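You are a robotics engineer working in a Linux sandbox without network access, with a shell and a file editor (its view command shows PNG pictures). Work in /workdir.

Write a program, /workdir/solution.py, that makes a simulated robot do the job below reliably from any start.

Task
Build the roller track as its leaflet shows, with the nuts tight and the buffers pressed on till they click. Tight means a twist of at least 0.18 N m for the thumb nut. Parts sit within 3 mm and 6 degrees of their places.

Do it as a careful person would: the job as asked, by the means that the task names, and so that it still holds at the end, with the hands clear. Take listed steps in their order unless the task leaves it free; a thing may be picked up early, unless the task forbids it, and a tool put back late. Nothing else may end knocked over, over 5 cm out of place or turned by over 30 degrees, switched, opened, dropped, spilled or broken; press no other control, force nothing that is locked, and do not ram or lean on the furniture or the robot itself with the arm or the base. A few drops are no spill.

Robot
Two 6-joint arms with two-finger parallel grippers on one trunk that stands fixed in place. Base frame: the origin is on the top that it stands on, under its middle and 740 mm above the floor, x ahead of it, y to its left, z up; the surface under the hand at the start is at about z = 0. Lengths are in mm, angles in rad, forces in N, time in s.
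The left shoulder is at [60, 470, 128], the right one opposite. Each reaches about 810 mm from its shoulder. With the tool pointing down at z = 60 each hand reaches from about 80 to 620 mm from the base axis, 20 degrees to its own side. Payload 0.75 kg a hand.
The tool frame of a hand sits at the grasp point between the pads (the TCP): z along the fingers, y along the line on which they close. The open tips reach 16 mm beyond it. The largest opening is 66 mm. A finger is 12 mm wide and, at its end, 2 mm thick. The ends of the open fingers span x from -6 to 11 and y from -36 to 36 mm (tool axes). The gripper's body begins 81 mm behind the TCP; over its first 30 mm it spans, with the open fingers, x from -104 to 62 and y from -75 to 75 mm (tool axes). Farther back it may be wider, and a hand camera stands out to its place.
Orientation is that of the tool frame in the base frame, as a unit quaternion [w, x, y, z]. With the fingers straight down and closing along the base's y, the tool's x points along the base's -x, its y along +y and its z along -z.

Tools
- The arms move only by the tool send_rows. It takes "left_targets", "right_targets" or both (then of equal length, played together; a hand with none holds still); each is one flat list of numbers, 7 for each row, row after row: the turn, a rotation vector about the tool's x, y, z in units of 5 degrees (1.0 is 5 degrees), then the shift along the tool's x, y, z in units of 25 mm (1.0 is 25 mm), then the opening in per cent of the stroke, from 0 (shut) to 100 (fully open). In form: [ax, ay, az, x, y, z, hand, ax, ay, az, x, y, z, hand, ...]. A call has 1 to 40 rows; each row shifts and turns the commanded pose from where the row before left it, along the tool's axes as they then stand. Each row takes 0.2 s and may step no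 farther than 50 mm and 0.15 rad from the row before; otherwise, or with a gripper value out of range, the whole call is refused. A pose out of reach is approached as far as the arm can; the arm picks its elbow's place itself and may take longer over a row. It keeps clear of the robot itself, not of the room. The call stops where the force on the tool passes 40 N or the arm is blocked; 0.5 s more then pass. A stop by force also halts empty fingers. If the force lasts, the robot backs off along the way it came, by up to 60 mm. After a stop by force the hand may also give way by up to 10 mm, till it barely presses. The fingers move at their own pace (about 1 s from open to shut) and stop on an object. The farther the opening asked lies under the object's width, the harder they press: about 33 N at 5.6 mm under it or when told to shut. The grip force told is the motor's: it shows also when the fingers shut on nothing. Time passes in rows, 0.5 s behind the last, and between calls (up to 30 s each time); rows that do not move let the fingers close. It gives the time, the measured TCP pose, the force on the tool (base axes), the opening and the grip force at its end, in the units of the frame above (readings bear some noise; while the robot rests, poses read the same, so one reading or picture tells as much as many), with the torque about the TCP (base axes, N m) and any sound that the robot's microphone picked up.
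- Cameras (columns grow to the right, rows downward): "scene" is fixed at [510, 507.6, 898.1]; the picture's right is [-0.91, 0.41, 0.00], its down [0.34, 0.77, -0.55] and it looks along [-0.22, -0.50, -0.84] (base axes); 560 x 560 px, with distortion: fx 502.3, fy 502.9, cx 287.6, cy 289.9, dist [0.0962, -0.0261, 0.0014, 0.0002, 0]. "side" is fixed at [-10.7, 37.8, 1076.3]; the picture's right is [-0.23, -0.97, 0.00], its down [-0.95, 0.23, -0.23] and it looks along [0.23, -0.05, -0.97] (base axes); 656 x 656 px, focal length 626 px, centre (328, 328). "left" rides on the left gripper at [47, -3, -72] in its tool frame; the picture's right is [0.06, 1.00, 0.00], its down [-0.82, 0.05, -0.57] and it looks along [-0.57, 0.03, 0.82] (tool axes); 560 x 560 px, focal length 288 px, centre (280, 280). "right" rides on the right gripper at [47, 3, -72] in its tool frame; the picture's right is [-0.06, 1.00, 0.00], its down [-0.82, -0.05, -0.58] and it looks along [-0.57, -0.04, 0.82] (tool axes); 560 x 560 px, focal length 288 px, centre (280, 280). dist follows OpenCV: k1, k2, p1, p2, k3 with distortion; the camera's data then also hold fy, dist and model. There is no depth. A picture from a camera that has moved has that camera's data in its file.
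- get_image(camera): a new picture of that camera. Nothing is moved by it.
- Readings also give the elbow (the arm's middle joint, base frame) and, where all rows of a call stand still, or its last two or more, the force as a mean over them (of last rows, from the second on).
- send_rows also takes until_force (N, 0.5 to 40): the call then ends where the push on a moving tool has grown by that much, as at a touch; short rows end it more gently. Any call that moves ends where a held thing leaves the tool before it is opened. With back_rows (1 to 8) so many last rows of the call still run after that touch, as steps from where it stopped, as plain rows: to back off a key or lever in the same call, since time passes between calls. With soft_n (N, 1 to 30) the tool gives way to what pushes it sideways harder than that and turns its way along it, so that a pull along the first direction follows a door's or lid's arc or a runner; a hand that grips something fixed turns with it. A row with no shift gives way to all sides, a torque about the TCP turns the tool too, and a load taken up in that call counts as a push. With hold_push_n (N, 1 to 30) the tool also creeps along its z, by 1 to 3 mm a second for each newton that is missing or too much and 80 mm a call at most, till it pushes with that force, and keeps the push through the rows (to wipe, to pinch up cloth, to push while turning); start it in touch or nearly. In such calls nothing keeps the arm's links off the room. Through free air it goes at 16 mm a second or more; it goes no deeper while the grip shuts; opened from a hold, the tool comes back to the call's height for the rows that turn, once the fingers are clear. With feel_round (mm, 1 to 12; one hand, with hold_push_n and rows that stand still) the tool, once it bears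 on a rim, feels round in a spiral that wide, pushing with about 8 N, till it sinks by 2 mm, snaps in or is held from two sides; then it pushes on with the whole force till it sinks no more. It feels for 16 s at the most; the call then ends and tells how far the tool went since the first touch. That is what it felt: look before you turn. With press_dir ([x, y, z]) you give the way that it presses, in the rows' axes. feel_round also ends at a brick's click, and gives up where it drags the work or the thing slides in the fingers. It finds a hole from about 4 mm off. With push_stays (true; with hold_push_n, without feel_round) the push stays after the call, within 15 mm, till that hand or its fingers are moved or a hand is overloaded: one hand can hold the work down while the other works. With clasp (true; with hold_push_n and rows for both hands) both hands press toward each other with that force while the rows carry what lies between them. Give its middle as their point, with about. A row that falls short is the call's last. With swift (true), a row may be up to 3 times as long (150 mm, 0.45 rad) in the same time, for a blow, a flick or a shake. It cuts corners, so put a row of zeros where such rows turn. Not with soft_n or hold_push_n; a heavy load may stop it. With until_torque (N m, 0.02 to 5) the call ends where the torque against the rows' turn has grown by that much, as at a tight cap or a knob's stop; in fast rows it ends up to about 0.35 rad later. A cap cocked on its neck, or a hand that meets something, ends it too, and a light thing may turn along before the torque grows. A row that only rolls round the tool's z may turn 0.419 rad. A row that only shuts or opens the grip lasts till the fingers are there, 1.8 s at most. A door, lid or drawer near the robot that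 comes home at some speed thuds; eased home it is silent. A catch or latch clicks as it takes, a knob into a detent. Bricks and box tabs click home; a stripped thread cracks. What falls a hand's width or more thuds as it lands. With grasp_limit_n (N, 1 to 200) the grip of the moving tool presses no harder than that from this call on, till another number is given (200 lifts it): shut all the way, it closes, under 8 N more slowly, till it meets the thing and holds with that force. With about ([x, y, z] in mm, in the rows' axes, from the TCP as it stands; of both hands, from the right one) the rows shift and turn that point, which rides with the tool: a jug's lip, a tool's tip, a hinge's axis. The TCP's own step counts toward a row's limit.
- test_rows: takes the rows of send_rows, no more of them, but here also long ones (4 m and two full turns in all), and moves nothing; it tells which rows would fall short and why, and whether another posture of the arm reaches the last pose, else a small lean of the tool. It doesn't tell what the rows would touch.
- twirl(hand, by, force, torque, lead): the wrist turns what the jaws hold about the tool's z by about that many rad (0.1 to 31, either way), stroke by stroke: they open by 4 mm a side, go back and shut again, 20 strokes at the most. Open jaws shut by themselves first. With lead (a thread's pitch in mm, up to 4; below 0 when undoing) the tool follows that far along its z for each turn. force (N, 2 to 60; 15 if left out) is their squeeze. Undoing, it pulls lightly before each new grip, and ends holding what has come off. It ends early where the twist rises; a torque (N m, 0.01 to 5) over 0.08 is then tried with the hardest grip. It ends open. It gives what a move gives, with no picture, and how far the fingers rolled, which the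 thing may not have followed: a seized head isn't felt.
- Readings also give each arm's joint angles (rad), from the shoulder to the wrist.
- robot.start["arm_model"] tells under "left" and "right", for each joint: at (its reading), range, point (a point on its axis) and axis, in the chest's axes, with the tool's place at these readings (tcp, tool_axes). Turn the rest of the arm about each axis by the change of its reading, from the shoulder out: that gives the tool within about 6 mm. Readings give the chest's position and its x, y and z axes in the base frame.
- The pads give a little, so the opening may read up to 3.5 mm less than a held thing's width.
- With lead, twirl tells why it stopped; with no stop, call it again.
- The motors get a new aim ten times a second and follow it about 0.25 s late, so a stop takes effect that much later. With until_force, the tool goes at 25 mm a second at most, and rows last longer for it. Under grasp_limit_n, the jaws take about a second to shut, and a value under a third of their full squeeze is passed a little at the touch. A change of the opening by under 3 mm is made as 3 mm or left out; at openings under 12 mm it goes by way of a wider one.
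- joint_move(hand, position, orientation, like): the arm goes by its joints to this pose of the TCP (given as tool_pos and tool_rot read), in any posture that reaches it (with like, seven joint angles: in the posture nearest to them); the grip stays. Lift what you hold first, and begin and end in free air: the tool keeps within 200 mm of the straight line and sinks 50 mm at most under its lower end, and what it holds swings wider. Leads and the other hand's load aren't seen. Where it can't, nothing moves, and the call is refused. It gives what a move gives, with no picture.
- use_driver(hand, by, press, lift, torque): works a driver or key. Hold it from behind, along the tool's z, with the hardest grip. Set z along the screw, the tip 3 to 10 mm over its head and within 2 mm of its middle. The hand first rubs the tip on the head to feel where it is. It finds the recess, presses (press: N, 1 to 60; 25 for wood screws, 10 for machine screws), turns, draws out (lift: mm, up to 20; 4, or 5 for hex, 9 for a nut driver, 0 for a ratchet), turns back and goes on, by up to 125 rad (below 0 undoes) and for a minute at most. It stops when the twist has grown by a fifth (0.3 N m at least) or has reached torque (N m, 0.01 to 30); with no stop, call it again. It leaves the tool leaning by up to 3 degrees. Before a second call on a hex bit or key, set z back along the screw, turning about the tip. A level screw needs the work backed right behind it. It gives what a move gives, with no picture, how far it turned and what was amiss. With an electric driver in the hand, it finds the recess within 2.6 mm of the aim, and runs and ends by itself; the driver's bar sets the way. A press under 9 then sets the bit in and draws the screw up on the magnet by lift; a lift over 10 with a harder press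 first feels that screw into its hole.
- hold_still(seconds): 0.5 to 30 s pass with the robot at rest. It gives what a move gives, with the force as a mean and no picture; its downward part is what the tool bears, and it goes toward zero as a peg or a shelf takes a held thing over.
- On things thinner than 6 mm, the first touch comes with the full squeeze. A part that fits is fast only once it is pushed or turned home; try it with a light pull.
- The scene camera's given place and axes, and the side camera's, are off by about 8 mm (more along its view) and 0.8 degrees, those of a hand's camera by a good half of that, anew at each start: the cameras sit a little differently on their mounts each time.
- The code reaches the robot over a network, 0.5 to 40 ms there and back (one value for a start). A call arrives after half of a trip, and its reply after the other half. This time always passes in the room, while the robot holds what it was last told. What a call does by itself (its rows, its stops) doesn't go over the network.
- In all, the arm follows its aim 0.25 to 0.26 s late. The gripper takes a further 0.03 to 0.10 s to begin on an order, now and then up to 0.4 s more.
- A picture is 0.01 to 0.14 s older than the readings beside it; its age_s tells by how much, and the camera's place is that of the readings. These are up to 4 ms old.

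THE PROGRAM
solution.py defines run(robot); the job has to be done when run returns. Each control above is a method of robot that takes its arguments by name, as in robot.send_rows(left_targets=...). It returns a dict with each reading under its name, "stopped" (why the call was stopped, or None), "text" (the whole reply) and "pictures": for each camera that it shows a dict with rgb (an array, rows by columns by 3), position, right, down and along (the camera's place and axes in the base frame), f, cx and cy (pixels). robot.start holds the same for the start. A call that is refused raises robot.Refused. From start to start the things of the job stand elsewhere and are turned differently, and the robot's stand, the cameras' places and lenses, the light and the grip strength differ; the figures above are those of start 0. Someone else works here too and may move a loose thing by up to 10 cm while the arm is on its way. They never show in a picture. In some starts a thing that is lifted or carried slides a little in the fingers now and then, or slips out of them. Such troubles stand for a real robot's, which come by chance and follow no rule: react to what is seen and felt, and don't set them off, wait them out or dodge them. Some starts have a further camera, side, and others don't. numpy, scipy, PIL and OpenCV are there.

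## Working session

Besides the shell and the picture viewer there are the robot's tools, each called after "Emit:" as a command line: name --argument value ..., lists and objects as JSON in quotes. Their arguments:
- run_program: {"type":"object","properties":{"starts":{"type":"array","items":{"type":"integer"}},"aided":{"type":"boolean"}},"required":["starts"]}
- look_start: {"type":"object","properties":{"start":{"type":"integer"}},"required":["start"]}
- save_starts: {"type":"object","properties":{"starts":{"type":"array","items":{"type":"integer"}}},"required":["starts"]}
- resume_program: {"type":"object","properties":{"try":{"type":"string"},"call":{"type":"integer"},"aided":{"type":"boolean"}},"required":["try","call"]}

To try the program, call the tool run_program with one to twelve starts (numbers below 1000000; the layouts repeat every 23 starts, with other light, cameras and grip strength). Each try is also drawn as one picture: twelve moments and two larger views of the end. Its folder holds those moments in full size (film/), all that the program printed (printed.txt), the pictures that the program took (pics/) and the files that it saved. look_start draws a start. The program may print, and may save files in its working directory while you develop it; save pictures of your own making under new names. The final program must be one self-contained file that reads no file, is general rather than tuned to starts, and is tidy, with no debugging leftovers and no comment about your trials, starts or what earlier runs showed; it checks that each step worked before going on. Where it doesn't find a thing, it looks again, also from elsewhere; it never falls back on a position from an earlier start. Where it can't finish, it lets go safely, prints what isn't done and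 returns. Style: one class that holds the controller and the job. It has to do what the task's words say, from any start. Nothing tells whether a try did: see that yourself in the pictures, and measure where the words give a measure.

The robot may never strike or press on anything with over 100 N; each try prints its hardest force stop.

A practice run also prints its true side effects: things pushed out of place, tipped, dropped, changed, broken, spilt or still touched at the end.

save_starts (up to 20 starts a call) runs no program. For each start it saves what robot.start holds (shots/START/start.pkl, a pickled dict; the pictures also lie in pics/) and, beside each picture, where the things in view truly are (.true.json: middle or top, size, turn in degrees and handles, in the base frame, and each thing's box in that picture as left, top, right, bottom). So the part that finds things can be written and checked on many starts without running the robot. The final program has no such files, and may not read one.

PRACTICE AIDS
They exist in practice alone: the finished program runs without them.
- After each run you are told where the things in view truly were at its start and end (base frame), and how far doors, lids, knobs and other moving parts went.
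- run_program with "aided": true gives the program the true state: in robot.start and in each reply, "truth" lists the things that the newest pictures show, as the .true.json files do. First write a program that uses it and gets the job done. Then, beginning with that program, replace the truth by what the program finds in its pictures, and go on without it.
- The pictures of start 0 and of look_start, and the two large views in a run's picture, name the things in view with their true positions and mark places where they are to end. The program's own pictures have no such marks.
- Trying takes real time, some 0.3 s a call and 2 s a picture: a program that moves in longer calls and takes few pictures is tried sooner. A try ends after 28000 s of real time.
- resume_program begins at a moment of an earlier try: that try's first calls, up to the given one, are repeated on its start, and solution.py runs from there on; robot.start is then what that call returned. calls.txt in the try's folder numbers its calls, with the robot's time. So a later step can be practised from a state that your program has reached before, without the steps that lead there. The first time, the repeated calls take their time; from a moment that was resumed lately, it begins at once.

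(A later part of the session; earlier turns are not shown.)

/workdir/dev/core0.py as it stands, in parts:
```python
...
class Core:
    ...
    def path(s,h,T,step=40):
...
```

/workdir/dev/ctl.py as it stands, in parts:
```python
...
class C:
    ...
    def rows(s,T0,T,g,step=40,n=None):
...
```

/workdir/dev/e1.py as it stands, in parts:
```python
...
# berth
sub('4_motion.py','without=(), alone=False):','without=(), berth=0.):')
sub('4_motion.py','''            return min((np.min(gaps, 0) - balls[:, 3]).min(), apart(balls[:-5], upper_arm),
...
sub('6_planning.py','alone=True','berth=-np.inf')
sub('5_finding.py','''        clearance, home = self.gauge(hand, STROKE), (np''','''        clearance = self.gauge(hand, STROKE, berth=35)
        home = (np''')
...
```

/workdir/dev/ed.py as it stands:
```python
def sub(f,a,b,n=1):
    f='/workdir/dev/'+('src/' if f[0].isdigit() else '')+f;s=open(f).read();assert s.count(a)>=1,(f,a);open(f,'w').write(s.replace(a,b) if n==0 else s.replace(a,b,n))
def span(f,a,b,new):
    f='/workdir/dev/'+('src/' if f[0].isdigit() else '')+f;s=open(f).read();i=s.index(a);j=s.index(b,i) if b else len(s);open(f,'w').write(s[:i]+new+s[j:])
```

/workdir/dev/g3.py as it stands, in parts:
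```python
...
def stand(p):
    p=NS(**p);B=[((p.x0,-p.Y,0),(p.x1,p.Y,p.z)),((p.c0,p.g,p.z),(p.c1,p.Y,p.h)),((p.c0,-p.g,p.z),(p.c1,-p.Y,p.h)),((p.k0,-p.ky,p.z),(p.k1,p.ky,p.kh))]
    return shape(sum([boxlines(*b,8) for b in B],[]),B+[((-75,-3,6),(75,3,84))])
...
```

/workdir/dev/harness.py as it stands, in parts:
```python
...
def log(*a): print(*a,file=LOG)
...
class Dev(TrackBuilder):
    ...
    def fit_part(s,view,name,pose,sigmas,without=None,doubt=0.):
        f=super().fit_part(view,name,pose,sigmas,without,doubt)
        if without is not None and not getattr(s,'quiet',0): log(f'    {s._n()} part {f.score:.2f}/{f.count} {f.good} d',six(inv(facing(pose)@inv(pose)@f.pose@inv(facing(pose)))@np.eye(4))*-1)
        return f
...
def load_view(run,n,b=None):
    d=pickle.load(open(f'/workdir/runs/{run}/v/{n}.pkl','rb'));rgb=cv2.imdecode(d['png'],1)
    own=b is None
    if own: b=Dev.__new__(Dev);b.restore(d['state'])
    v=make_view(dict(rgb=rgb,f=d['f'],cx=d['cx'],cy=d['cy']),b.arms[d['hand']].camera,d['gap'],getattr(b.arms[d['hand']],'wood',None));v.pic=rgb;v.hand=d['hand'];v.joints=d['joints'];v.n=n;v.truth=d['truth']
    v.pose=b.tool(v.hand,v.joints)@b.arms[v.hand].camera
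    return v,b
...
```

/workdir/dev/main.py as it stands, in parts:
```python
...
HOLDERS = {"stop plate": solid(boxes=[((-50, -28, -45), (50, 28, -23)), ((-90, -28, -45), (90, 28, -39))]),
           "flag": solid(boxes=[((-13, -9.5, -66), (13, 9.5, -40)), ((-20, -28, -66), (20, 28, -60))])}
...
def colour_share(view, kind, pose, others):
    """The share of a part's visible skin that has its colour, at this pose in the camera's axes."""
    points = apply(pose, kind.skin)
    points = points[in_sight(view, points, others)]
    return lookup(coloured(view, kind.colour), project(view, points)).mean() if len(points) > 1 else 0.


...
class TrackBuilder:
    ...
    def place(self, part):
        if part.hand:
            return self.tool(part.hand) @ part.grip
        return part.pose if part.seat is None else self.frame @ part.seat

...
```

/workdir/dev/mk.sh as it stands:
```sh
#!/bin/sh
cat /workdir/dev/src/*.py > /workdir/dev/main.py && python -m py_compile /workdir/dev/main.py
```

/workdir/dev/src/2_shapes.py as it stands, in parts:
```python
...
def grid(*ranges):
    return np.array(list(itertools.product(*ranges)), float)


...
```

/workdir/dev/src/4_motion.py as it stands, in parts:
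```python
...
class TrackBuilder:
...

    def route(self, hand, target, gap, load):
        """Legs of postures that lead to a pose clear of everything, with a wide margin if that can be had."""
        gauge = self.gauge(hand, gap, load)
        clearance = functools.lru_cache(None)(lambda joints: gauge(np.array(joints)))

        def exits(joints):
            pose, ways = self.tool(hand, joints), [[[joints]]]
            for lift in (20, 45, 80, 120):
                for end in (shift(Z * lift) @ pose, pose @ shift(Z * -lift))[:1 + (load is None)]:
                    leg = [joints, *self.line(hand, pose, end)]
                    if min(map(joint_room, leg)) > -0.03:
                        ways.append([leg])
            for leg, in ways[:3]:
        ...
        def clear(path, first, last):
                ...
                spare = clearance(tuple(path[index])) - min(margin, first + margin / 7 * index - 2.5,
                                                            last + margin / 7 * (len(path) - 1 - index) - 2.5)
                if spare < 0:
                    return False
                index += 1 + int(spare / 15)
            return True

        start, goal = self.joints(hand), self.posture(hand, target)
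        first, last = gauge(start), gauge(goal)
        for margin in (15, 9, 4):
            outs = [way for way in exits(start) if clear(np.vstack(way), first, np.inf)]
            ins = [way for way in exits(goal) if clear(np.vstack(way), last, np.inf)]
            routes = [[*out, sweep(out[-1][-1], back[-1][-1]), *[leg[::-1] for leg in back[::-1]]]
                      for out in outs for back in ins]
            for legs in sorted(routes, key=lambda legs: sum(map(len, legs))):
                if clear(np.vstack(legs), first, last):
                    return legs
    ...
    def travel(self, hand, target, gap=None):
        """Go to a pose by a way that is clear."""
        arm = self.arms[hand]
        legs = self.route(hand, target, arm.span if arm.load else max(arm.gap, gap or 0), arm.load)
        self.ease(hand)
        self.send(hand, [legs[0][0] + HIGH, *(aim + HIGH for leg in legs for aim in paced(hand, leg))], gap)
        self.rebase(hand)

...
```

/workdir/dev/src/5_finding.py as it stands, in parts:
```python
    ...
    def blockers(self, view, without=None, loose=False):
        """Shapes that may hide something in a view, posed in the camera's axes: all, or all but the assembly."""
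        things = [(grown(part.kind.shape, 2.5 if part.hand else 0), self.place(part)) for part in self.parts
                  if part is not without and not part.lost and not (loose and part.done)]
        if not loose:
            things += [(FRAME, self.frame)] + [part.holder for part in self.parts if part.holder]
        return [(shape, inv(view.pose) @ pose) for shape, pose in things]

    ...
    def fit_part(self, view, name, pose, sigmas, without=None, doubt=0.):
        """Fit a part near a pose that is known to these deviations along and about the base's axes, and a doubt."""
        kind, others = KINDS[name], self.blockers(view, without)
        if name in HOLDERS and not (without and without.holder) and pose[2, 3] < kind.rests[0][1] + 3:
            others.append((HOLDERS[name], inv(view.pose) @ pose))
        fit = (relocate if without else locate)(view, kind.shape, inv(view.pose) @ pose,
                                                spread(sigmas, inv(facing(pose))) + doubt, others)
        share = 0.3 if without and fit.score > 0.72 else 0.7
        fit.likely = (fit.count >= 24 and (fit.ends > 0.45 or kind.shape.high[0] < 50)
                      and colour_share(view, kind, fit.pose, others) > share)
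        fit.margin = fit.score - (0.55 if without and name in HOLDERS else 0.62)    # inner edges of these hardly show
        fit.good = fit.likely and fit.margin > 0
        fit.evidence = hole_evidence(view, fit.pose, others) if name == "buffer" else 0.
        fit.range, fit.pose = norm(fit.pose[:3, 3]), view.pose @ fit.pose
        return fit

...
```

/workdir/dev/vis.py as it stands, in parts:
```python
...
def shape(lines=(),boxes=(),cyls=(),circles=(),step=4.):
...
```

```bash
cd /workdir/dev; export OMP_NUM_THREADS=1; python - <<'E'
from ed import *
sub('4_motion.py','''    def route(self, hand, target, gap, load):
        """Legs of postures that lead to a pose clear of everything, with a wide margin if that can be had."""
        gauge = self.gauge(hand, gap, load)
        clearance = functools.lru_cache(None)(lambda joints: gauge(np.array(joints)))
''','''    def route(self, hand, target, gaps, load):
        """Legs of postures that lead to a pose clear of everything, with a wide margin if that can be had."""
        gauges = [self.gauge(hand, gap, load) for gap in gaps]
        clearance = functools.lru_cache(None)(lambda joints: min(gauge(np.array(joints)) for gauge in gauges))
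''')
sub('4_motion.py','first, last = gauge(start), gauge(goal)','first, last = clearance(tuple(start)), clearance(tuple(goal))')
sub('4_motion.py','''        """Go to a pose by a way that is clear."""
        arm = self.arms[hand]
        legs = self.route(hand, target, arm.span if arm.load else max(arm.gap, gap or 0), arm.load)''','''        """Go to a pose by a way that is clear, for the fingers as they stand and as they are to stand."""
        arm = self.arms[hand]
        legs = self.route(hand, target, {arm.span} if arm.load else {arm.gap, gap or arm.gap}, arm.load)''')
E
sh mk.sh; grep -n "def colour_share" -A16 src/3_vision.py; grep -n "def colours\|def classify\|def make_view" -A32 src/3_vision.py | head -90; cat t60.py; ls /workdir/runs | tail -22
```

```text
206:def colour_share(view, kind, pose, others):
207-    """The share of a part's visible skin that has its colour, at this pose in the camera's axes."""
208-    points = apply(pose, kind.skin)
209-    points = points[in_sight(view, points, others)]
210-    return lookup(coloured(view, kind.colour), project(view, points)).mean() if len(points) > 1 else 0.
211-
212-
213-def hole_evidence(view, pose, others):
214-    """How plainly a view shows that a buffer at this pose has its hole in the end where it should be, from -1 to 1."""
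215-    eye = inv(pose)[:3, 3]
216-    face, circle = 20 * np.sign(eye[2]) * Z, np.array([spin[:3, 0] for spin in spins(Z, 16)])
217-    points = apply(pose, [circle * radius + face for radius in (1, 2.2, 6, 7.2)]).reshape(-1, 3)
218-    if not in_sight(view, points, others).all():
219-        return 0.
220-    middle, rim = sample(shading(view).image, project(view, points).reshape(2, -1, 2)).sum(2).mean(1) + 0.02
221-    slant, span = abs(eye[2] - face[2]) / norm(eye - face), norm(eye - face)
222-    return (np.clip((0.7 - middle / rim) / 0.25, -1, 1) * -np.sign(eye[2]) * np.clip((slant - 0.3) / 0.3, 0, 1)
3:def make_view(picture, camera, gap, wood):
4-    """Prepare a hand camera's picture, given the camera's pose on the tool, the fingers' gap and the table's hue."""
5-    rgb = np.asarray(picture["rgb"], np.uint8)
6-    view = Record(rgb=rgb.tobytes(), focal=picture["f"], centre=np.array([picture["cx"], picture["cy"]]) - 0.5)
7-    view.wood, masks = colours(rgb.astype(np.float32), wood)
8-    view.masks = {colour: np.packbits(mask, 1) for colour, mask in masks.items()}
9-    gripper = np.zeros(rgb.shape[:2], np.uint8)
10-    gripper[-35:] = 1
11-    for hull in finger_hulls(gap) if gap is not None else ():
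12-        cv2.fillConvexPoly(gripper, cv2.convexHull(project(view, apply(inv(camera), hull)).astype(np.int32)), 1)
13-    view.free = cv2.dilate(gripper, np.ones((7, 7), np.uint8)) == 0
14-    return view
15-
16-
17-def coloured(view, colour):
18-    return np.unpackbits(view.masks[colour], 1, view.free.shape[1]) > 0
19-
20-
21-def shading(view):
22-    """A view's smoothed picture and the directions of its edges. They take much memory, so only a few are kept."""
23-    return develop(view.rgb, view.free.shape)
24-
25-
26-@functools.lru_cache(2)
27-def develop(data, size):
28-    rgb = np.frombuffer(data, np.uint8).reshape(*size, 3).astype(np.float32)
29-    level = np.median(rgb[::8, ::8].sum(2)) / 3 + 10
30-    soft = cv2.GaussianBlur(np.log(rgb + 0.25 * level), (0, 0), 0.7)
31-    dx, dy = cv2.Sobel(soft, -1, 1, 0) / 8, cv2.Sobel(soft, -1, 0, 1) / 8
32-    tensor = np.dstack([(dx * dx - dy * dy).sum(2), 2 * (dx * dy).sum(2), (dx * dx + dy * dy).sum(2)])
33-    tensor = cv2.GaussianBlur(tensor, (0, 0), 0.9)
34-    return Record(image=cv2.GaussianBlur(rgb / level, (0, 0), 0.6), slopes=tensor[..., :2] / (tensor[..., 2:] + 9e-4))
35-
--
37:def colours(rgb, wood):
38-    """The hue of the table's wood, found anew if it is None, and a mask for each colour, judged against it."""
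39-    red, green, blue = np.log(cv2.GaussianBlur(rgb, (0, 0), 0.8) + 3).transpose(2, 0, 1)
40-    red, blue = red - green, blue - green
41-    if wood is None:
42-        brown = (abs(red - 0.25) < 0.2) & (abs(blue + 0.42) < 0.25) & (green > 3.6)
43-        wood = [np.median(plane[brown]) for plane in (red, green, blue)] if brown.mean() > 0.05 else (0.22, 4.4, -0.35)
44-    red, blue = red - wood[0], blue - wood[2]
45-    cool = blue - red
46-    table = (abs(cool) < 0.2) & (abs(red) < 0.12) & (green > wood[1] - 0.9)
47-    light = green - (np.median(green[table]) if table.mean() > 0.05 else wood[1])
48-    return wood, {"yellow": (blue < -0.38) & (red < 0.18 - 0.2 * blue), "orange": (blue < -0.3) & (red > 0.3),
49-                  "red": (red > 0.5) & (blue > -0.4), "blue": cool > 0.9, "slate": (cool > 0.5) & (light > -1.3),
50-                  "black": (light < -0.75) & (cool > 0.2) | (light < -1.3),
51-                  "grey": (cool > 0.27) & (cool < 1) & (light > -0.75),
52-                  "white": (cool > 0.27) & (cool < 0.85) & (light > -0.25), "wood": table}
53-
54-
55-def project(view, points):
56-    return points[..., :2] / np.maximum(points[..., 2:], 1e-3) * view.focal + view.centre
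57-
58-
59-def sample(image, pixels, border=cv2.BORDER_CONSTANT):
60-    return cv2.remap(image, pixels.astype(np.float32), None, cv2.INTER_LINEAR, borderMode=border)
61-
62-
63-def lookup(mask, pixels):
64-    """A mask's values at pixels; False at the picture's border and beyond."""
65-    index = np.rint(pixels.clip(0, len(mask) - 1)).astype(int)
66-    return mask[index[..., 1], index[..., 0]] & (index.min(-1) >= 3) & (index.max(-1) < len(mask) - 3)
67-
68-
69-def in_sight(view, points, others):
"""t60 name part|grip PREFIX... : rerun sense_part / sense_grip on saved views; error against truth in the part's axes"""
from harness import *
import harness,re
harness.log=lambda *a:None
name,what=sys.argv[1:3];rows=[]
for run in sorted(r for p in sys.argv[3:] for r in glob.glob(f'/workdir/runs/{p}*')):
    if not os.path.exists(run+'/log.txt'): continue
    cur=None;run_=os.path.basename(run)
    for l in open(run+'/log.txt'):
        m=re.match(r'== checkpoint \d+ .*cpu=\d+ (.*)',l)
        if m: cur=m[1]
        m=re.match(r'\s+\[(\d+)\] %s \d'%what,l)
        if m and cur==name:
            v,b=load_view(run_,int(m[1]));T=[t for t in v.truth or [] if name.split()[-1] in t['name']]
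            c=[p for p in b.parts if p.name==name and not p.done and (p.hand is not None)==(what=='grip')]
            if not T or not c: continue
            p=min(c,key=lambda p:norm(b.place(p)[:3,3]-b.tool(v.hand)[:3,3]));before=b.place(p)
            t=min((np.array(t['centre']) for t in T),key=lambda t:norm(t-before[:3,3]))
            try:
                if what=='grip': f=TrackBuilder.sense_grip(b,v,p)
                else:
                    got=[];o=b.fit_part;b.fit_part=lambda *a,**k:(got.append(o(*a,**k)),got[-1])[1]
                    try: b.sense_part(v,p)
                    finally: f=got[-1]
                ok=1
            except RuntimeError: ok=0
            e0,e1=apply(inv(before),t),apply(inv(b.place(p)),t);rows.append([*e0,*e1,f.score,f.ends,ok])
            d=six(inv(before)@b.place(p));rows[-1]+=[*d]
            if not ok or norm(d)>float(os.environ.get('E',3)): print(run_[1:].replace('_start',' '),m[1],ok,e0.round(),e1.round(),d[3:],'%.2f/%d ends %.2f'%(f.score,f.count,f.ends))
r=np.array(rows);print(len(r),'rms before',np.sqrt((r[:,:3]**2).mean(0)),'after',np.sqrt((r[:,3:6]**2).mean(0)),'med',np.median(abs(r[:,3:6]),0),'score',np.percentile(r[:,6],[0,10,50]),'ends',np.percentile(r[:,7],[0,10,50]))
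print('jump med',np.median(abs(r[:,9:]),0),'90%',np.percentile(abs(r[:,9:]),90,axis=0))
030_start169
030_start170
030_start176
031_start184
031_start185
031_start186
031_start187
031_start188
031_start189
031_start190
031_start191
031_start192
031_start193
031_start194
031_start195
032_start196
032_start197
032_start198
032_start199
032_start200
032_start201
032_start202
```

```bash
cd /workdir/dev; export OMP_NUM_THREADS=1; cat > t73.py <<'E'
"""colour share of the flag / plate in logged sense_part views, per skin variant"""
from harness import *
import harness,re,main
harness.log=lambda *a:None
name=sys.argv[1];rows=[]
for run in sorted(r for p in sys.argv[2:] for r in glob.glob(f'/workdir/runs/{p}*')):
    if not os.path.exists(run+'/log.txt'): continue
    cur=None;run_=os.path.basename(run)
    for l in open(run+'/log.txt'):
        m=re.match(r'== checkpoint \d+ .*cpu=\d+ (.*)',l)
        if m: cur=m[1]
        m=re.match(r'\s+\[(\d+)\] part \d',l)
        if m and cur==name:
            try: v,b=load_view(run_,int(m[1]))
            except Exception: continue
            c=[p for p in b.parts if p.name==name and not p.done and p.hand is None]
            if not c: continue
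            p=c[0];f=b.fit_part(v,name,b.place(p),[2,2,1,.02,.02,.04],p,p.doubt)
            pose=inv(v.pose)@f.pose;others=b.blockers(v,p);out=[]
            for skin in (p.kind.skin,np.r_[grid(range(-18,19,6),[0],[59])],grid((-12,0,12),[0],(28,48)),grid([0],[0],(-10,5))):
                out.append(colour_share(v,Record(skin=skin,colour=p.kind.colour),pose,others))
            rows.append([f.score,f.count,*out])
            if out[0]<0.75 or not f.likely: print(run_,m[1],np.round(rows[-1],2),f.likely)
r=np.array(rows);print(len(r),np.percentile(r,[0,5,50],axis=0).round(2))
E
python t73.py flag 031 032 | tail -30
```

```text
031_start195 1054 [ 0.84 74.    0.67  1.    0.5   0.  ] True
032_start196 896 [ 0.92 78.    0.33  0.14  0.83  1.  ] True
032_start202 1230 [ 0.83 22.    1.    1.    1.    1.  ] False
032_start202 1260 [ 0.69 86.    0.56  0.43  0.5   1.  ] False
032_start202 1272 [ 0.72 42.    0.    0.    0.    0.  ] False
88 [[ 0.64 22.    0.    0.    0.    0.  ]
 [ 0.69 27.7   0.78  1.    0.33  0.  ]
 [ 0.87 58.    1.    1.    1.    1.  ]]
```

```bash
cd /workdir/dev; export OMP_NUM_THREADS=1; (timeout 500 python t60.py "thumb nut" part 031_start18 | tail -8) & (timeout 500 python t60.py "thumb nut" grip 031_start18 | tail -8); wait
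```

```text
31 184 583 1 [ 0.  2. -2.] [ 2.  2. -1.] [ 0.  -3.3 -0. ] 0.87/39 ends 0.85
31 187 552 1 [-7.  4.  1.] [-11.   4.  -1.] [-0.3  6.9  0. ] 0.90/48 ends 0.58
75 rms before [75.83 76.26 20.53] after [75.8  76.26 20.62] med [1.32 3.46 1.1 ] score [0.71 0.84 0.89] ends [0.58 0.8  0.86]
jump med [0.3 0.  0.4 0.  0.3 0. ] 90% [1.12 0.1  0.86 0.   0.6  0.  ]
31 187 517 0 [ 8. -6. -6.] [ 8. -6. -6.] [-0.  0.  0.] 0.55/46 ends 0.64
31 187 541 1 [ 2. -7. -3.] [ 3. -9. -2.] [ 1.2  1.3 -0.5] 0.83/66 ends 0.80
31 187 559 1 [-10.   3.  -6.] [-9.  4. -0.] [ 0.6  0.2 -0. ] 0.89/68 ends 0.84
31 187 686 1 [ 3. -9.  3.] [  2. -10.  -1.] [-0.  0.  0.] 0.80/57 ends 0.78
235 rms before [84.84 79.72 23.06] after [84.86 79.71 22.93] med [1.69 3.22 0.78] score [0.55 0.8  0.84] ends [0.64 0.78 0.83]
jump med [0.3 0.3 0.6 0.  0.  0. ] 90% [0.7 0.8 1.1 0.1 0.1 0. ]
```

```bash
cd /workdir/runs; grep -n "\[51[5-9]\]\|\[52[0-2]\]" 031_start187/log.txt | cut -c1-170; grep -n "trying again" 031_start187/log.txt 031_start187/printed.txt | cut -c1-170| head
```

```text
269:    [517] frame 0.84/242 d [ 0.  -0.8 -0.2 -0.   0.3 -0.2]
270:    [517] part 0.52/46 False d [14.5 -4.1  6.8 -0.6  0.7 -0. ]
271:  !! mishap [520] RuntimeError: the thumb nut isn't where it was ['mount:1839', 'advance:1821', 'leave:1759', 'push_home:1674', 'screw_on:1728', 'centre_on:1736', 'se
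031_start187/printed.txt:1:trying again: the thumb nut isn't where it was
031_start187/printed.txt:2:trying again: the thumb nut can't be set down as it is held
```

```bash
cd /workdir/dev; export OMP_NUM_THREADS=1; python - <<'E'
from ed import *
sub('5_finding.py','''        share = 0.3 if without and fit.score > 0.72 else 0.7
        fit.likely = (fit.count >= 24 and (fit.ends > 0.45 or kind.shape.high[0] < 50)
                      and colour_share(view, kind, fit.pose, others) > share)
        fit.margin = fit.score - (0.55 if without and name in HOLDERS else 0.62)    # inner edges of these hardly show
''','''        fit.margin = fit.score - (0.55 if without and name in HOLDERS else 0.62)    # inner edges of these hardly show
        fit.likely = (fit.count >= 24 and (fit.ends > 0.45 or kind.shape.high[0] < 50)
                      and colour_share(view, kind, fit.pose, others) > (0.3 if without and fit.margin > 0.1 else 0.7))
''')
E
sh mk.sh; awk 'length>120' main.py; python -m pyflakes main.py 2>&1 | head; cp main.py ../solution.py; rm -rf src_c10; cp -r src src_c10; sed -n 1,60p main.py; df -h /workdir | tail -1
```

```text
python3.13: No module named pyflakes
"""Build the roller track in the leaflet's order: rollers, buffers, stop plate, rails, thumb nuts, flag.

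The arms are first calibrated on pictures of the track's frame. Each part is then found by its colour, measured by
fitting its edges, carried by whichever arm reaches (with a stop on the way where one grip won't do), set in and
checked in a new picture. Lengths are in mm and angles in rad; a pose is a 4 x 4 matrix.
"""
import contextlib
import functools
import itertools
import operator
from types import SimpleNamespace as Record

import cv2
import numpy as np
from numpy.linalg import inv, norm
from scipy.spatial.distance import cdist
from scipy.spatial.transform import Rotation

X, Y, Z = np.eye(3)
DEG = np.pi / 180
FIRST = operator.itemgetter(0)


# ------------------------------------------------------------------------------------------------ rigid motions

def shift(*vector):
    pose = np.eye(4)
    pose[:3, 3] = np.ravel(vector)
    return pose


def turn(vector):
    pose = np.eye(4)
    pose[:3, :3] = cv2.Rodrigues(np.asarray(vector, float))[0]
    return pose


def twist(six):
    """The pose for a shift and a rotation vector."""
    return shift(six[:3]) @ turn(six[3:])


def untwist(pose):
    return np.r_[pose[:3, 3], Rotation.from_matrix(pose[:3, :3]).as_rotvec()]


def apply(pose, points):
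    return np.asarray(points, float) @ pose[:3, :3].T + pose[:3, 3]


def adjoint(pose):
    """Carries a small twist from a pose's own axes into those of its parent."""
    out = np.kron(np.eye(2), pose[:3, :3])
    out[:3, 3:] = np.cross(pose[:3, 3], pose[:3, :3].T).T
    return out


def spread(sigmas, axes):
    """The covariance of a twist whose six standard deviations are given along other axes."""
    carry = adjoint(axes)
/dev/vda        252G  4.3G   77G   6% /
```

Emit:
run_program --starts '[203,204,205,206,207,208,209,210,211,212]'

```text
start 203: the program ran to its end; ended at 1341 s after 892 calls; force stops 0; side effects: none; picture: runs/033_start203/film.png
truly, at the start (base frame, mm): track frame middle [288.0, -26.0, 38.0], turned -91.0 degrees; steel roller middle [216.0, 301.0, 22.0], turned -17.0 degrees; steel roller middle [300.0, 275.0, 22.0], turned -17.0 degrees; brake roller middle [174.0, 314.0, 22.0], turned -17.0 degrees; steel roller middle [384.0, 248.0, 22.0], turned -17.0 degrees; steel roller middle [258.0, 288.0, 22.0], turned -17.0 degrees; brake roller middle [342.0, 261.0, 22.0], turned -17.0 degrees; guide rail middle [427.0, -11.0, 9.0], turned -89.0 degrees; guide rail middle [478.0, -52.0, 9.0], turned -88.0 degrees; stop plate middle [397.0, -361.0, 45.0], turned -71.0 degrees; route flag middle [432.0, -462.0, 66.0], turned -71.0 degrees; rubber buffer middle [620.0, -321.0, 11.0], turned -18.0 degrees; thumb nut middle [373.0, -240.0, 9.0], turned -130.0 degrees; thumb nut middle [297.0, -395.0, 9.0], turned -7.0 degrees; rubber buffer middle [184.0, -386.0, 11.0], turned 86.0 degrees; thumb nut middle [131.0, -77.0, 9.0], turned 125.0 degrees
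truly, at the end (base frame, mm): track frame middle [288.0, -26.0, 38.0], turned -91.0 degrees; steel roller middle [290.0, 117.0, 43.0], turned 89.0 degrees; steel roller middle [287.0, -21.0, 43.0], turned -91.0 degrees; brake roller middle [287.0, 26.0, 43.0], turned -91.0 degrees; steel roller middle [288.0, -66.0, 43.0], turned -91.0 degrees; steel roller middle [290.0, 71.0, 43.0], turned -91.0 degrees; brake roller middle [288.0, -112.0, 43.0], turned 89.0 degrees; guide rail middle [367.0, 2.0, 59.0], turned -91.0 degrees; guide rail middle [211.0, 4.0, 59.0], turned 89.0 degrees; stop plate middle [286.0, -180.0, 55.0], turned -1.0 degrees; route flag middle [365.0, -154.0, 110.0], turned -91.0 degrees; rubber buffer middle [255.0, -157.0, 52.0], turned -53.0 degrees; thumb nut middle [366.0, -90.0, 77.0], turned -120.0 degrees; thumb nut middle [212.0, 96.0, 77.0], turned -92.0 degrees; rubber buffer middle [319.0, -158.0, 52.0], turned -90.0 degrees; thumb nut middle [210.0, -88.0, 77.0], turned 105.0 degrees

start 204: the program ran to its end; ended at 1340 s after 944 calls; force stops 0; side effects: none; picture: runs/033_start204/film.png
truly, at the start (base frame, mm): track frame middle [246.0, -82.0, 38.0], turned -88.0 degrees; steel roller middle [215.0, 294.0, 22.0], turned 22.0 degrees; steel roller middle [296.0, 328.0, 22.0], turned 22.0 degrees; brake roller middle [174.0, 278.0, 22.0], turned 22.0 degrees; steel roller middle [378.0, 361.0, 22.0], turned 22.0 degrees; steel roller middle [256.0, 311.0, 22.0], turned 22.0 degrees; brake roller middle [337.0, 344.0, 22.0], turned 22.0 degrees; guide rail middle [417.0, -47.0, 9.0], turned -95.0 degrees; guide rail middle [467.0, -54.0, 9.0], turned -90.0 degrees; stop plate middle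 [427.0, -303.0, 45.0], turned -101.0 degrees; route flag middle [406.0, -408.0, 66.0], turned -101.0 degrees; rubber buffer middle [54.0, -277.0, 11.0], turned -92.0 degrees; thumb nut middle [117.0, -99.0, 9.0], turned -18.0 degrees; thumb nut middle [317.0, -384.0, 9.0], turned -133.0 degrees; rubber buffer middle [298.0, -449.0, 11.0], turned -28.0 degrees; thumb nut middle [212.0, -346.0, 9.0], turned 86.0 degrees
truly, at the end (base frame, mm): track frame middle [246.0, -82.0, 38.0], turned -88.0 degrees; steel roller middle [248.0, -122.0, 43.0], turned -88.0 degrees; steel roller middle [242.0, 16.0, 43.0], turned -88.0 degrees; brake roller middle [250.0, -168.0, 43.0], turned 92.0 degrees; steel roller middle [243.0, 61.0, 43.0], turned 92.0 degrees; steel roller middle [245.0, -76.0, 43.0], turned -88.0 degrees; brake roller middle [245.0, -31.0, 43.0], turned -88.0 degrees; guide rail middle [167.0, -56.0, 59.0], turned 92.0 degrees; guide rail middle [323.0, -51.0, 59.0], turned -88.0 degrees; stop plate middle [252.0, -236.0, 55.0], turned -178.0 degrees; route flag middle [329.0, -207.0, 110.0], turned -88.0 degrees; rubber buffer middle [218.0, -214.0, 52.0], turned -12.0 degrees; thumb nut middle [170.0, -148.0, 77.0], turned 62.0 degrees; thumb nut middle [326.0, -143.0, 77.0], turned -72.0 degrees; rubber buffer middle [282.0, -212.0, 52.0], turned -91.0 degrees; thumb nut middle [164.0, 36.0, 77.0], turned 60.0 degrees
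trying again: the steel roller lies differently than planned for

start 205: the program ran to its end; ended at 1432 s after 986 calls; force stops 0; side effects: none; picture: runs/033_start205/film.png
truly, at the start (base frame, mm): track frame middle [285.0, -37.0, 38.0], turned -86.0 degrees; steel roller middle [225.0, 291.0, 22.0], turned 27.0 degrees; steel roller middle [304.0, 330.0, 22.0], turned 27.0 degrees; brake roller middle [186.0, 271.0, 22.0], turned 27.0 degrees; steel roller middle [383.0, 369.0, 22.0], turned 27.0 degrees; steel roller middle [265.0, 310.0, 22.0], turned 27.0 degrees; brake roller middle [343.0, 350.0, 22.0], turned 27.0 degrees; guide rail middle [414.0, -6.0, 9.0], turned -91.0 degrees; guide rail middle [478.0, 23.0, 9.0], turned -95.0 degrees; stop plate middle [416.0, -337.0, 45.0], turned -61.0 degrees; route flag middle [467.0, -431.0, 66.0], turned -61.0 degrees; rubber buffer middle [199.0, -394.0, 11.0], turned -65.0 degrees; thumb nut middle [133.0, -97.0, 9.0], turned -122.0 degrees; thumb nut middle [425.0, -221.0, 9.0], turned 111.0 degrees; rubber buffer middle [235.0, -283.0, 11.0], turned 76.0 degrees; thumb nut middle [287.0, -286.0, 9.0], turned -12.0 degrees
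truly, at the end (base frame, mm): track frame middle [285.0, -37.0, 38.0], turned -86.0 degrees; steel roller middle [286.0, -78.0, 43.0], turned -86.0 degrees; steel roller middle [280.0, 61.0, 43.0], turned -86.0 degrees; brake roller middle [290.0, -123.0, 43.0], turned 94.0 degrees; steel roller middle [275.0, 106.0, 43.0], turned 94.0 degrees; steel roller middle [283.0, -31.0, 43.0], turned -86.0 degrees; brake roller middle [280.0, 15.0, 43.0], turned -87.0 degrees; guide rail middle [205.0, -14.0, 59.0], turned -87.0 degrees; guide rail middle [360.0, -3.0, 59.0], turned -86.0 degrees; stop plate middle [295.0, -191.0, 55.0], turned 4.0 degrees; route flag middle [371.0, -159.0, 110.0], turned -86.0 degrees; rubber buffer middle [325.0, -166.0, 52.0], turned -91.0 degrees; thumb nut middle [211.0, -105.0, 77.0], turned -115.0 degrees; thumb nut middle [366.0, -95.0, 77.0], turned 18.0 degrees; rubber buffer middle [261.0, -170.0, 52.0], turned -91.0 degrees; thumb nut middle [199.0, 79.0, 77.0], turned -44.0 degrees

start 206: the program ran to its end; ended at 1378 s after 920 calls; force stops 0; side effects: none; picture: runs/033_start206/film.png
truly, at the start (base frame, mm): track frame middle [297.0, -71.0, 38.0], turned -91.0 degrees; steel roller middle [344.0, 288.0, 22.0], turned 0.0 degrees; steel roller middle [432.0, 289.0, 22.0], turned 0.0 degrees; brake roller middle [300.0, 288.0, 22.0], turned 0.0 degrees; steel roller middle [520.0, 290.0, 22.0], turned 0.0 degrees; steel roller middle [388.0, 289.0, 22.0], turned 0.0 degrees; brake roller middle [476.0, 289.0, 22.0], turned 0.0 degrees; guide rail middle [415.0, -20.0, 9.0], turned -90.0 degrees; guide rail middle [470.0, -43.0, 9.0], turned 89.0 degrees; stop plate middle [414.0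, -337.0, 45.0], turned -88.0 degrees; route flag middle [417.0, -443.0, 66.0], turned -88.0 degrees; rubber buffer middle [155.0, -217.0, 11.0], turned 141.0 degrees; thumb nut middle [143.0, -128.0, 9.0], turned -60.0 degrees; thumb nut middle [564.0, -462.0, 9.0], turned -95.0 degrees; rubber buffer middle [537.0, -320.0, 11.0], turned 162.0 degrees; thumb nut middle [152.0, -44.0, 9.0], turned 104.0 degrees
truly, at the end (base frame, mm): track frame middle [297.0, -70.0, 38.0], turned -91.0 degrees; steel roller middle [297.0, -111.0, 43.0], turned -91.0 degrees; steel roller middle [299.0, 27.0, 43.0], turned -91.0 degrees; brake roller middle [297.0, -156.0, 43.0], turned 89.0 degrees; steel roller middle [300.0, 73.0, 43.0], turned -91.0 degrees; steel roller middle [297.0, -65.0, 43.0], turned -91.0 degrees; brake roller middle [299.0, -19.0, 43.0], turned 89.0 degrees; guide rail middle [376.0, -43.0, 59.0], turned -91.0 degrees; guide rail middle [219.0, -41.0, 59.0], turned -91.0 degrees; stop plate middle [295.0, -225.0, 55.0], turned 179.0 degrees; route flag middle [375.0, -199.0, 110.0], turned 89.0 degrees; rubber buffer middle [328.0, -202.0, 52.0], turned -76.0 degrees; thumb nut middle [219.0, -133.0, 77.0], turned -74.0 degrees; thumb nut middle [221.0, 51.0, 77.0], turned -9.0 degrees; rubber buffer middle [264.0, -201.0, 52.0], turned -60.0 degrees; thumb nut middle [377.0, 49.0, 77.0], turned -2.0 degrees
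trying again: the left arm was stopped: stopped in row 13 (left hand): the held thing left the tool; the commanded pose is now the measured one

start 207: the program ran to its end; ended at 1807 s after 1129 calls; force stops 0; side effects: none; picture: runs/033_start207/film.png
truly, at the start (base frame, mm): track frame middle [289.0, -20.0, 38.0], turned -94.0 degrees; steel roller middle [232.0, 296.0, 22.0], turned 14.0 degrees; steel roller middle [318.0, 317.0, 22.0], turned 14.0 degrees; brake roller middle [189.0, 286.0, 22.0], turned 14.0 degrees; steel roller middle [403.0, 337.0, 22.0], turned 14.0 degrees; steel roller middle [275.0, 306.0, 22.0], turned 14.0 degrees; brake roller middle [360.0, 327.0, 22.0], turned 14.0 degrees; guide rail middle [424.0, -5.0, 9.0], turned -93.0 degrees; guide rail middle [470.0, -32.0, 9.0], turned -90.0 degrees; stop plate middle [440.0, -286.0, 45.0], turned -77.0 degrees; route flag middle [463.0, -390.0, 66.0], turned -77.0 degrees; rubber buffer middle [137.0, 22.0, 11.0], turned -73.0 degrees; thumb nut middle [213.0, -312.0, 9.0], turned 111.0 degrees; thumb nut middle [352.0, -386.0, 9.0], turned 120.0 degrees; rubber buffer middle [49.0, -158.0, 11.0], turned 78.0 degrees; thumb nut middle [334.0, -316.0, 9.0], turned 163.0 degrees
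truly, at the end (base frame, mm): track frame middle [288.0, -20.0, 38.0], turned -94.0 degrees; steel roller middle [286.0, -60.0, 43.0], turned 86.0 degrees; steel roller middle [295.0, 78.0, 43.0], turned -94.0 degrees; brake roller middle [283.0, -106.0, 43.0], turned 86.0 degrees; steel roller middle [298.0, 123.0, 43.0], turned 86.0 degrees; steel roller middle [288.0, -14.0, 43.0], turned -94.0 degrees; brake roller middle [291.0, 32.0, 43.0], turned -93.0 degrees; guide rail middle [367.0, 3.0, 59.0], turned -94.0 degrees; guide rail middle [212.0, 14.0, 59.0], turned -94.0 degrees; stop plate middle [280.0, -174.0, 55.0], turned 176.0 degrees; route flag middle [359.0, -152.0, 110.0], turned -94.0 degrees; rubber buffer middle [312.0, -153.0, 52.0], turned -170.0 degrees; thumb nut middle [206.0, -78.0, 77.0], turned 146.0 degrees; thumb nut middle [374.0, 96.0, 77.0], turned -169.0 degrees; rubber buffer middle [248.0, -149.0, 52.0], turned -167.0 degrees; thumb nut middle [362.0, -88.0, 77.0], turned -147.0 degrees
trying again: the left arm was stopped: stopped in row 6 (left hand): the held thing left the tool; the commanded pose is now the measured one
trying again: the right arm was stopped: stopped in row 7 (right hand): the held thing left the tool; the commanded pose is now the measured one
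trying again: the stop plate lies differently than planned for
trying again: the stop plate or the frame has shifted
trying again: the rail isn't where it was
trying again: the right arm was stopped: stopped in row 14 (right hand): the held thing left the tool; the commanded pose is now the measured one
trying again: the right arm was stopped: stopped in row 8 (right hand): the held thing left the tool; the commanded pose is now the measured one

start 208: the program ran to its end; ended at 1612 s after 1054 calls; force stops 0; side effects: none; picture: runs/033_start208/film.png
truly, at the start (base frame, mm): track frame middle [189.0, -99.0, 38.0], turned -83.0 degrees; steel roller middle [228.0, 248.0, 22.0], turned 20.0 degrees; steel roller middle [311.0, 278.0, 22.0], turned 20.0 degrees; brake roller middle [187.0, 233.0, 22.0], turned 20.0 degrees; steel roller middle [394.0, 308.0, 22.0], turned 20.0 degrees; steel roller middle [270.0, 263.0, 22.0], turned 20.0 degrees; brake roller middle [353.0, 293.0, 22.0], turned 20.0 degrees; guide rail middle [421.0, -63.0, 9.0], turned -89.0 degrees; guide rail middle [491.0, -40.0, 9.0], turned -86.0 degrees; stop plate middle [399.0, -332.0, 45.0], turned -97.0 degrees; route flag middle [386.0, -439.0, 66.0], turned -97.0 degrees; rubber buffer middle [365.0, -146.0, 11.0], turned 29.0 degrees; thumb nut middle [238.0, -417.0, 9.0], turned -23.0 degrees; thumb nut middle [256.0, -488.0, 9.0], turned -133.0 degrees; rubber buffer middle [483.0, -265.0, 11.0], turned -36.0 degrees; thumb nut middle [141.0, -323.0, 9.0], turned -80.0 degrees
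truly, at the end (base frame, mm): track frame middle [189.0, -99.0, 38.0], turned -83.0 degrees; steel roller middle [194.0, -139.0, 43.0], turned -83.0 degrees; steel roller middle [178.0, -2.0, 43.0], turned 97.0 degrees; brake roller middle [198.0, -185.0, 43.0], turned -83.0 degrees; steel roller middle [174.0, 44.0, 43.0], turned 97.0 degrees; steel roller middle [188.0, -94.0, 43.0], turned -83.0 degrees; brake roller middle [183.0, -48.0, 43.0], turned -84.0 degrees; guide rail middle [109.0, -80.0, 59.0], turned -84.0 degrees; guide rail middle [264.0, -61.0, 59.0], turned -83.0 degrees; stop plate middle [207.0, -252.0, 55.0], turned -173.0 degrees; route flag middle [282.0, -216.0, 110.0], turned -83.0 degrees; rubber buffer middle [172.0, -233.0, 52.0], turned -31.0 degrees; thumb nut middle [119.0, -171.0, 77.0], turned 111.0 degrees; thumb nut middle [98.0, 12.0, 77.0], turned -28.0 degrees; rubber buffer middle [236.0, -226.0, 52.0], turned -85.0 degrees; thumb nut middle [274.0, -153.0, 77.0], turned -157.0 degrees
trying again: the left arm was stopped: stopped in row 5 (left hand): the held thing left the tool; the commanded pose is now the measured one
trying again: the rail isn't where it was
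trying again: the right arm was stopped: stopped in row 1 (right hand): the held thing left the tool; the commanded pose is now the measured one
trying again: the right arm was stopped: stopped in row 5 (right hand): the held thing left the tool; the commanded pose is now the measured one
trying again: the right arm was stopped: stopped in row 1 (right hand): the held thing left the tool; the commanded pose is now the measured one

start 209: the program ran to its end; ended at 1472 s after 1008 calls; force stops 0; side effects: none; picture: runs/033_start209/film.png
truly, at the start (base frame, mm): track frame middle [275.0, -65.0, 38.0], turned -84.0 degrees; steel roller middle [341.0, 239.0, 22.0], turned -2.0 degrees; steel roller middle [429.0, 236.0, 22.0], turned -2.0 degrees; brake roller middle [297.0, 241.0, 22.0], turned -2.0 degrees; steel roller middle [517.0, 233.0, 22.0], turned -2.0 degrees; steel roller middle [385.0, 238.0, 22.0], turned -2.0 degrees; brake roller middle [473.0, 234.0, 22.0], turned -2.0 degrees; guide rail middle [428.0, -70.0, 9.0], turned -91.0 degrees; guide rail middle [473.0, -78.0, 9.0], turned -91.0 degrees; stop plate middle [423.0, -337.0, 45.0], turned -89.0 degrees; route flag middle [426.0, -444.0, 66.0], turned -89.0 degrees; rubber buffer middle [57.0, -118.0, 11.0], turned 32.0 degrees; thumb nut middle [336.0, -425.0, 9.0], turned 165.0 degrees; thumb nut middle [612.0, -388.0, 9.0], turned -89.0 degrees; rubber buffer middle [267.0, -286.0, 11.0], turned 77.0 degrees; thumb nut middle [525.0, -489.0, 9.0], turned 102.0 degrees
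truly, at the end (base frame, mm): track frame middle [275.0, -65.0, 38.0], turned -84.0 degrees; steel roller middle [279.0, -105.0, 43.0], turned -84.0 degrees; steel roller middle [265.0, 32.0, 43.0], turned -84.0 degrees; brake roller middle [284.0, -151.0, 43.0], turned 96.0 degrees; steel roller middle [262.0, 78.0, 43.0], turned -84.0 degrees; steel roller middle [274.0, -60.0, 43.0], turned -84.0 degrees; brake roller middle [270.0, -14.0, 43.0], turned 96.0 degrees; guide rail middle [194.0, -45.0, 59.0], turned 96.0 degrees; guide rail middle [350.0, -28.0, 59.0], turned -84.0 degrees; stop plate middle [292.0, -219.0, 55.0], turned -174.0 degrees; route flag middle [367.0, -184.0, 110.0], turned 96.0 degrees; rubber buffer middle [320.0, -193.0, 52.0], turned -62.0 degrees; thumb nut middle [359.0, -121.0, 77.0], turned -135.0 degrees; thumb nut middle [185.0, 47.0, 77.0], turned 109.0 degrees; rubber buffer middle [256.0, -199.0, 52.0], turned -71.0 degrees; thumb nut middle [340.0, 63.0, 77.0], turned -23.0 degrees

start 210: the program ran to its end; ended at 1345 s after 898 calls; force stops 0; side effects: none; picture: runs/033_start210/film.png
truly, at the start (base frame, mm): track frame middle [292.0, -59.0, 38.0], turned -91.0 degrees; steel roller middle [245.0, 291.0, 22.0], turned -17.0 degrees; steel roller middle [329.0, 266.0, 22.0], turned -17.0 degrees; brake roller middle [203.0, 304.0, 22.0], turned -17.0 degrees; steel roller middle [413.0, 240.0, 22.0], turned -17.0 degrees; steel roller middle [287.0, 279.0, 22.0], turned -17.0 degrees; brake roller middle [371.0, 253.0, 22.0], turned -17.0 degrees; guide rail middle [414.0, -77.0, 9.0], turned -88.0 degrees; guide rail middle [480.0, -64.0, 9.0], turned -95.0 degrees; stop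 plate middle [469.0, -330.0, 45.0], turned -69.0 degrees; route flag middle [508.0, -430.0, 66.0], turned -69.0 degrees; rubber buffer middle [250.0, -463.0, 11.0], turned -42.0 degrees; thumb nut middle [372.0, -289.0, 9.0], turned -89.0 degrees; thumb nut middle [266.0, -382.0, 9.0], turned -165.0 degrees; rubber buffer middle [122.0, -136.0, 11.0], turned 20.0 degrees; thumb nut middle [164.0, -63.0, 9.0], turned 132.0 degrees
truly, at the end (base frame, mm): track frame middle [293.0, -59.0, 38.0], turned -91.0 degrees; steel roller middle [294.0, 84.0, 43.0], turned 89.0 degrees; steel roller middle [293.0, -54.0, 43.0], turned -91.0 degrees; brake roller middle [292.0, -8.0, 43.0], turned -91.0 degrees; steel roller middle [293.0, -99.0, 43.0], turned 89.0 degrees; steel roller middle [294.0, 38.0, 43.0], turned -91.0 degrees; brake roller middle [292.0, -146.0, 43.0], turned 89.0 degrees; guide rail middle [371.0, -31.0, 59.0], turned -91.0 degrees; guide rail middle [215.0, -29.0, 59.0], turned -91.0 degrees; stop plate middle [291.0, -214.0, 55.0], turned 179.0 degrees; route flag middle [370.0, -188.0, 110.0], turned 89.0 degrees; rubber buffer middle [259.0, -190.0, 52.0], turned -180.0 degrees; thumb nut middle [370.0, -124.0, 77.0], turned -78.0 degrees; thumb nut middle [216.0, 62.0, 77.0], turned -95.0 degrees; rubber buffer middle [323.0, -191.0, 52.0], turned -161.0 degrees; thumb nut middle [214.0, -122.0, 77.0], turned -146.0 degrees
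trying again: the steel roller lies differently than planned for

start 211: the program ran to its end; ended at 1329 s after 891 calls; force stops 0; side effects: none; picture: runs/033_start211/film.png
truly, at the start (base frame, mm): track frame middle [276.0, -14.0, 38.0], turned -89.0 degrees; steel roller middle [240.0, 284.0, 22.0], turned 12.0 degrees; steel roller middle [326.0, 301.0, 22.0], turned 12.0 degrees; brake roller middle [197.0, 275.0, 22.0], turned 12.0 degrees; steel roller middle [412.0, 319.0, 22.0], turned 12.0 degrees; steel roller middle [283.0, 292.0, 22.0], turned 12.0 degrees; brake roller middle [369.0, 310.0, 22.0], turned 12.0 degrees; guide rail middle [402.0, -19.0, 9.0], turned -93.0 degrees; guide rail middle [458.0, -48.0, 9.0], turned 85.0 degrees; stop plate middle [395.0, -314.0, 45.0], turned -76.0 degrees; route flag middle [420.0, -418.0, 66.0], turned -76.0 degrees; rubber buffer middle [498.0, -406.0, 11.0], turned 48.0 degrees; thumb nut middle [123.0, -6.0, 9.0], turned 27.0 degrees; thumb nut middle [81.0, -110.0, 9.0], turned -133.0 degrees; rubber buffer middle [419.0, -523.0, 11.0], turned -136.0 degrees; thumb nut middle [290.0, -273.0, 9.0], turned 141.0 degrees
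truly, at the end (base frame, mm): track frame middle [276.0, -14.0, 38.0], turned -89.0 degrees; steel roller middle [276.0, -54.0, 43.0], turned -89.0 degrees; steel roller middle [275.0, 84.0, 43.0], turned 91.0 degrees; brake roller middle [278.0, -100.0, 43.0], turned -89.0 degrees; steel roller middle [276.0, 130.0, 43.0], turned 91.0 degrees; steel roller middle [276.0, -8.0, 43.0], turned -89.0 degrees; brake roller middle [276.0, 38.0, 43.0], turned -90.0 degrees; guide rail middle [198.0, 15.0, 59.0], turned -89.0 degrees; guide rail middle [354.0, 15.0, 59.0], turned 91.0 degrees; stop plate middle [278.0, -168.0, 55.0], turned -179.0 degrees; route flag middle [357.0, -140.0, 110.0], turned -89.0 degrees; rubber buffer middle [246.0, -145.0, 52.0], turned -60.0 degrees; thumb nut middle [199.0, -78.0, 77.0], turned 166.0 degrees; thumb nut middle [197.0, 106.0, 77.0], turned 167.0 degrees; rubber buffer middle [310.0, -145.0, 52.0], turned -139.0 degrees; thumb nut middle [355.0, -76.0, 77.0], turned -176.0 degrees

start 212: the program ran to its end; ended at 1397 s after 969 calls; force stops 0; side effects: none; picture: runs/033_start212/film.png
truly, at the start (base frame, mm): track frame middle [207.0, -32.0, 38.0], turned 114.0 degrees; steel roller middle [312.0, 288.0, 22.0], turned 18.0 degrees; steel roller middle [396.0, 315.0, 22.0], turned 18.0 degrees; brake roller middle [270.0, 275.0, 22.0], turned 18.0 degrees; steel roller middle [479.0, 341.0, 22.0], turned 18.0 degrees; steel roller middle [354.0, 301.0, 22.0], turned 18.0 degrees; brake roller middle [437.0, 328.0, 22.0], turned 18.0 degrees; guide rail middle [405.0, 1.0, 9.0], turned -94.0 degrees; guide rail middle [462.0, 16.0, 9.0], turned -88.0 degrees; stop plate middle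 [432.0, -263.0, 45.0], turned -94.0 degrees; route flag middle [424.0, -369.0, 66.0], turned -94.0 degrees; rubber buffer middle [350.0, -365.0, 11.0], turned 57.0 degrees; thumb nut middle [225.0, -343.0, 9.0], turned -153.0 degrees; thumb nut middle [150.0, -366.0, 9.0], turned 21.0 degrees; rubber buffer middle [213.0, -285.0, 11.0], turned 44.0 degrees; thumb nut middle [517.0, -452.0, 9.0], turned -127.0 degrees
truly, at the end (base frame, mm): track frame middle [208.0, -32.0, 38.0], turned 114.0 degrees; steel roller middle [266.0, -162.0, 43.0], turned 114.0 degrees; steel roller middle [211.0, -37.0, 43.0], turned 114.0 degrees; brake roller middle [230.0, -78.0, 43.0], turned 114.0 degrees; steel roller middle [191.0, 5.0, 43.0], turned -66.0 degrees; steel roller middle [247.0, -121.0, 43.0], turned 114.0 degrees; brake roller middle [173.0, 47.0, 43.0], turned -66.0 degrees; guide rail middle [148.0, -89.0, 59.0], turned 114.0 degrees; guide rail middle [291.0, -25.0, 59.0], turned -66.0 degrees; stop plate middle [144.0, 109.0, 55.0], turned -156.0 degrees; route flag middle [83.0, 52.0, 110.0], turned 114.0 degrees; rubber buffer middle [183.0, 102.0, 52.0], turned -52.0 degrees; thumb nut middle [186.0, -173.0, 77.0], turned -78.0 degrees; thumb nut middle [328.0, -110.0, 77.0], turned 99.0 degrees; rubber buffer middle [125.0, 75.0, 52.0], turned -64.0 degrees; thumb nut middle [111.0, -5.0, 77.0], turned 94.0 degrees
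trying again: the stop plate lies differently than planned for
```

```bash
cd /workdir/runs; ls 033_start207 033_start207/film; ls 033_start207/pics | wc -l; ls 033_start207/pics | tail -4; tail -3 033_start207/calls.txt | cut -c1-250; du -sh 033_start207
```

```text
033_start207:
calls.txt
film
film.png
pics
printed.txt
solution.py

033_start207/film:
00_0s.png
01_53s.png
02_94s.png
03_173s.png
04_270s.png
05_382s.png
06_643s.png
07_834s.png
08_1025s.png
09_1283s.png
10_1513s.png
11_1807s.png
498
996_right.json
996_right.png
998_right.json
998_right.png
1127 1798.3 s get_image
1128 1803.0 s send_rows
1129 1807.3 s send_rows
96M	033_start207
```

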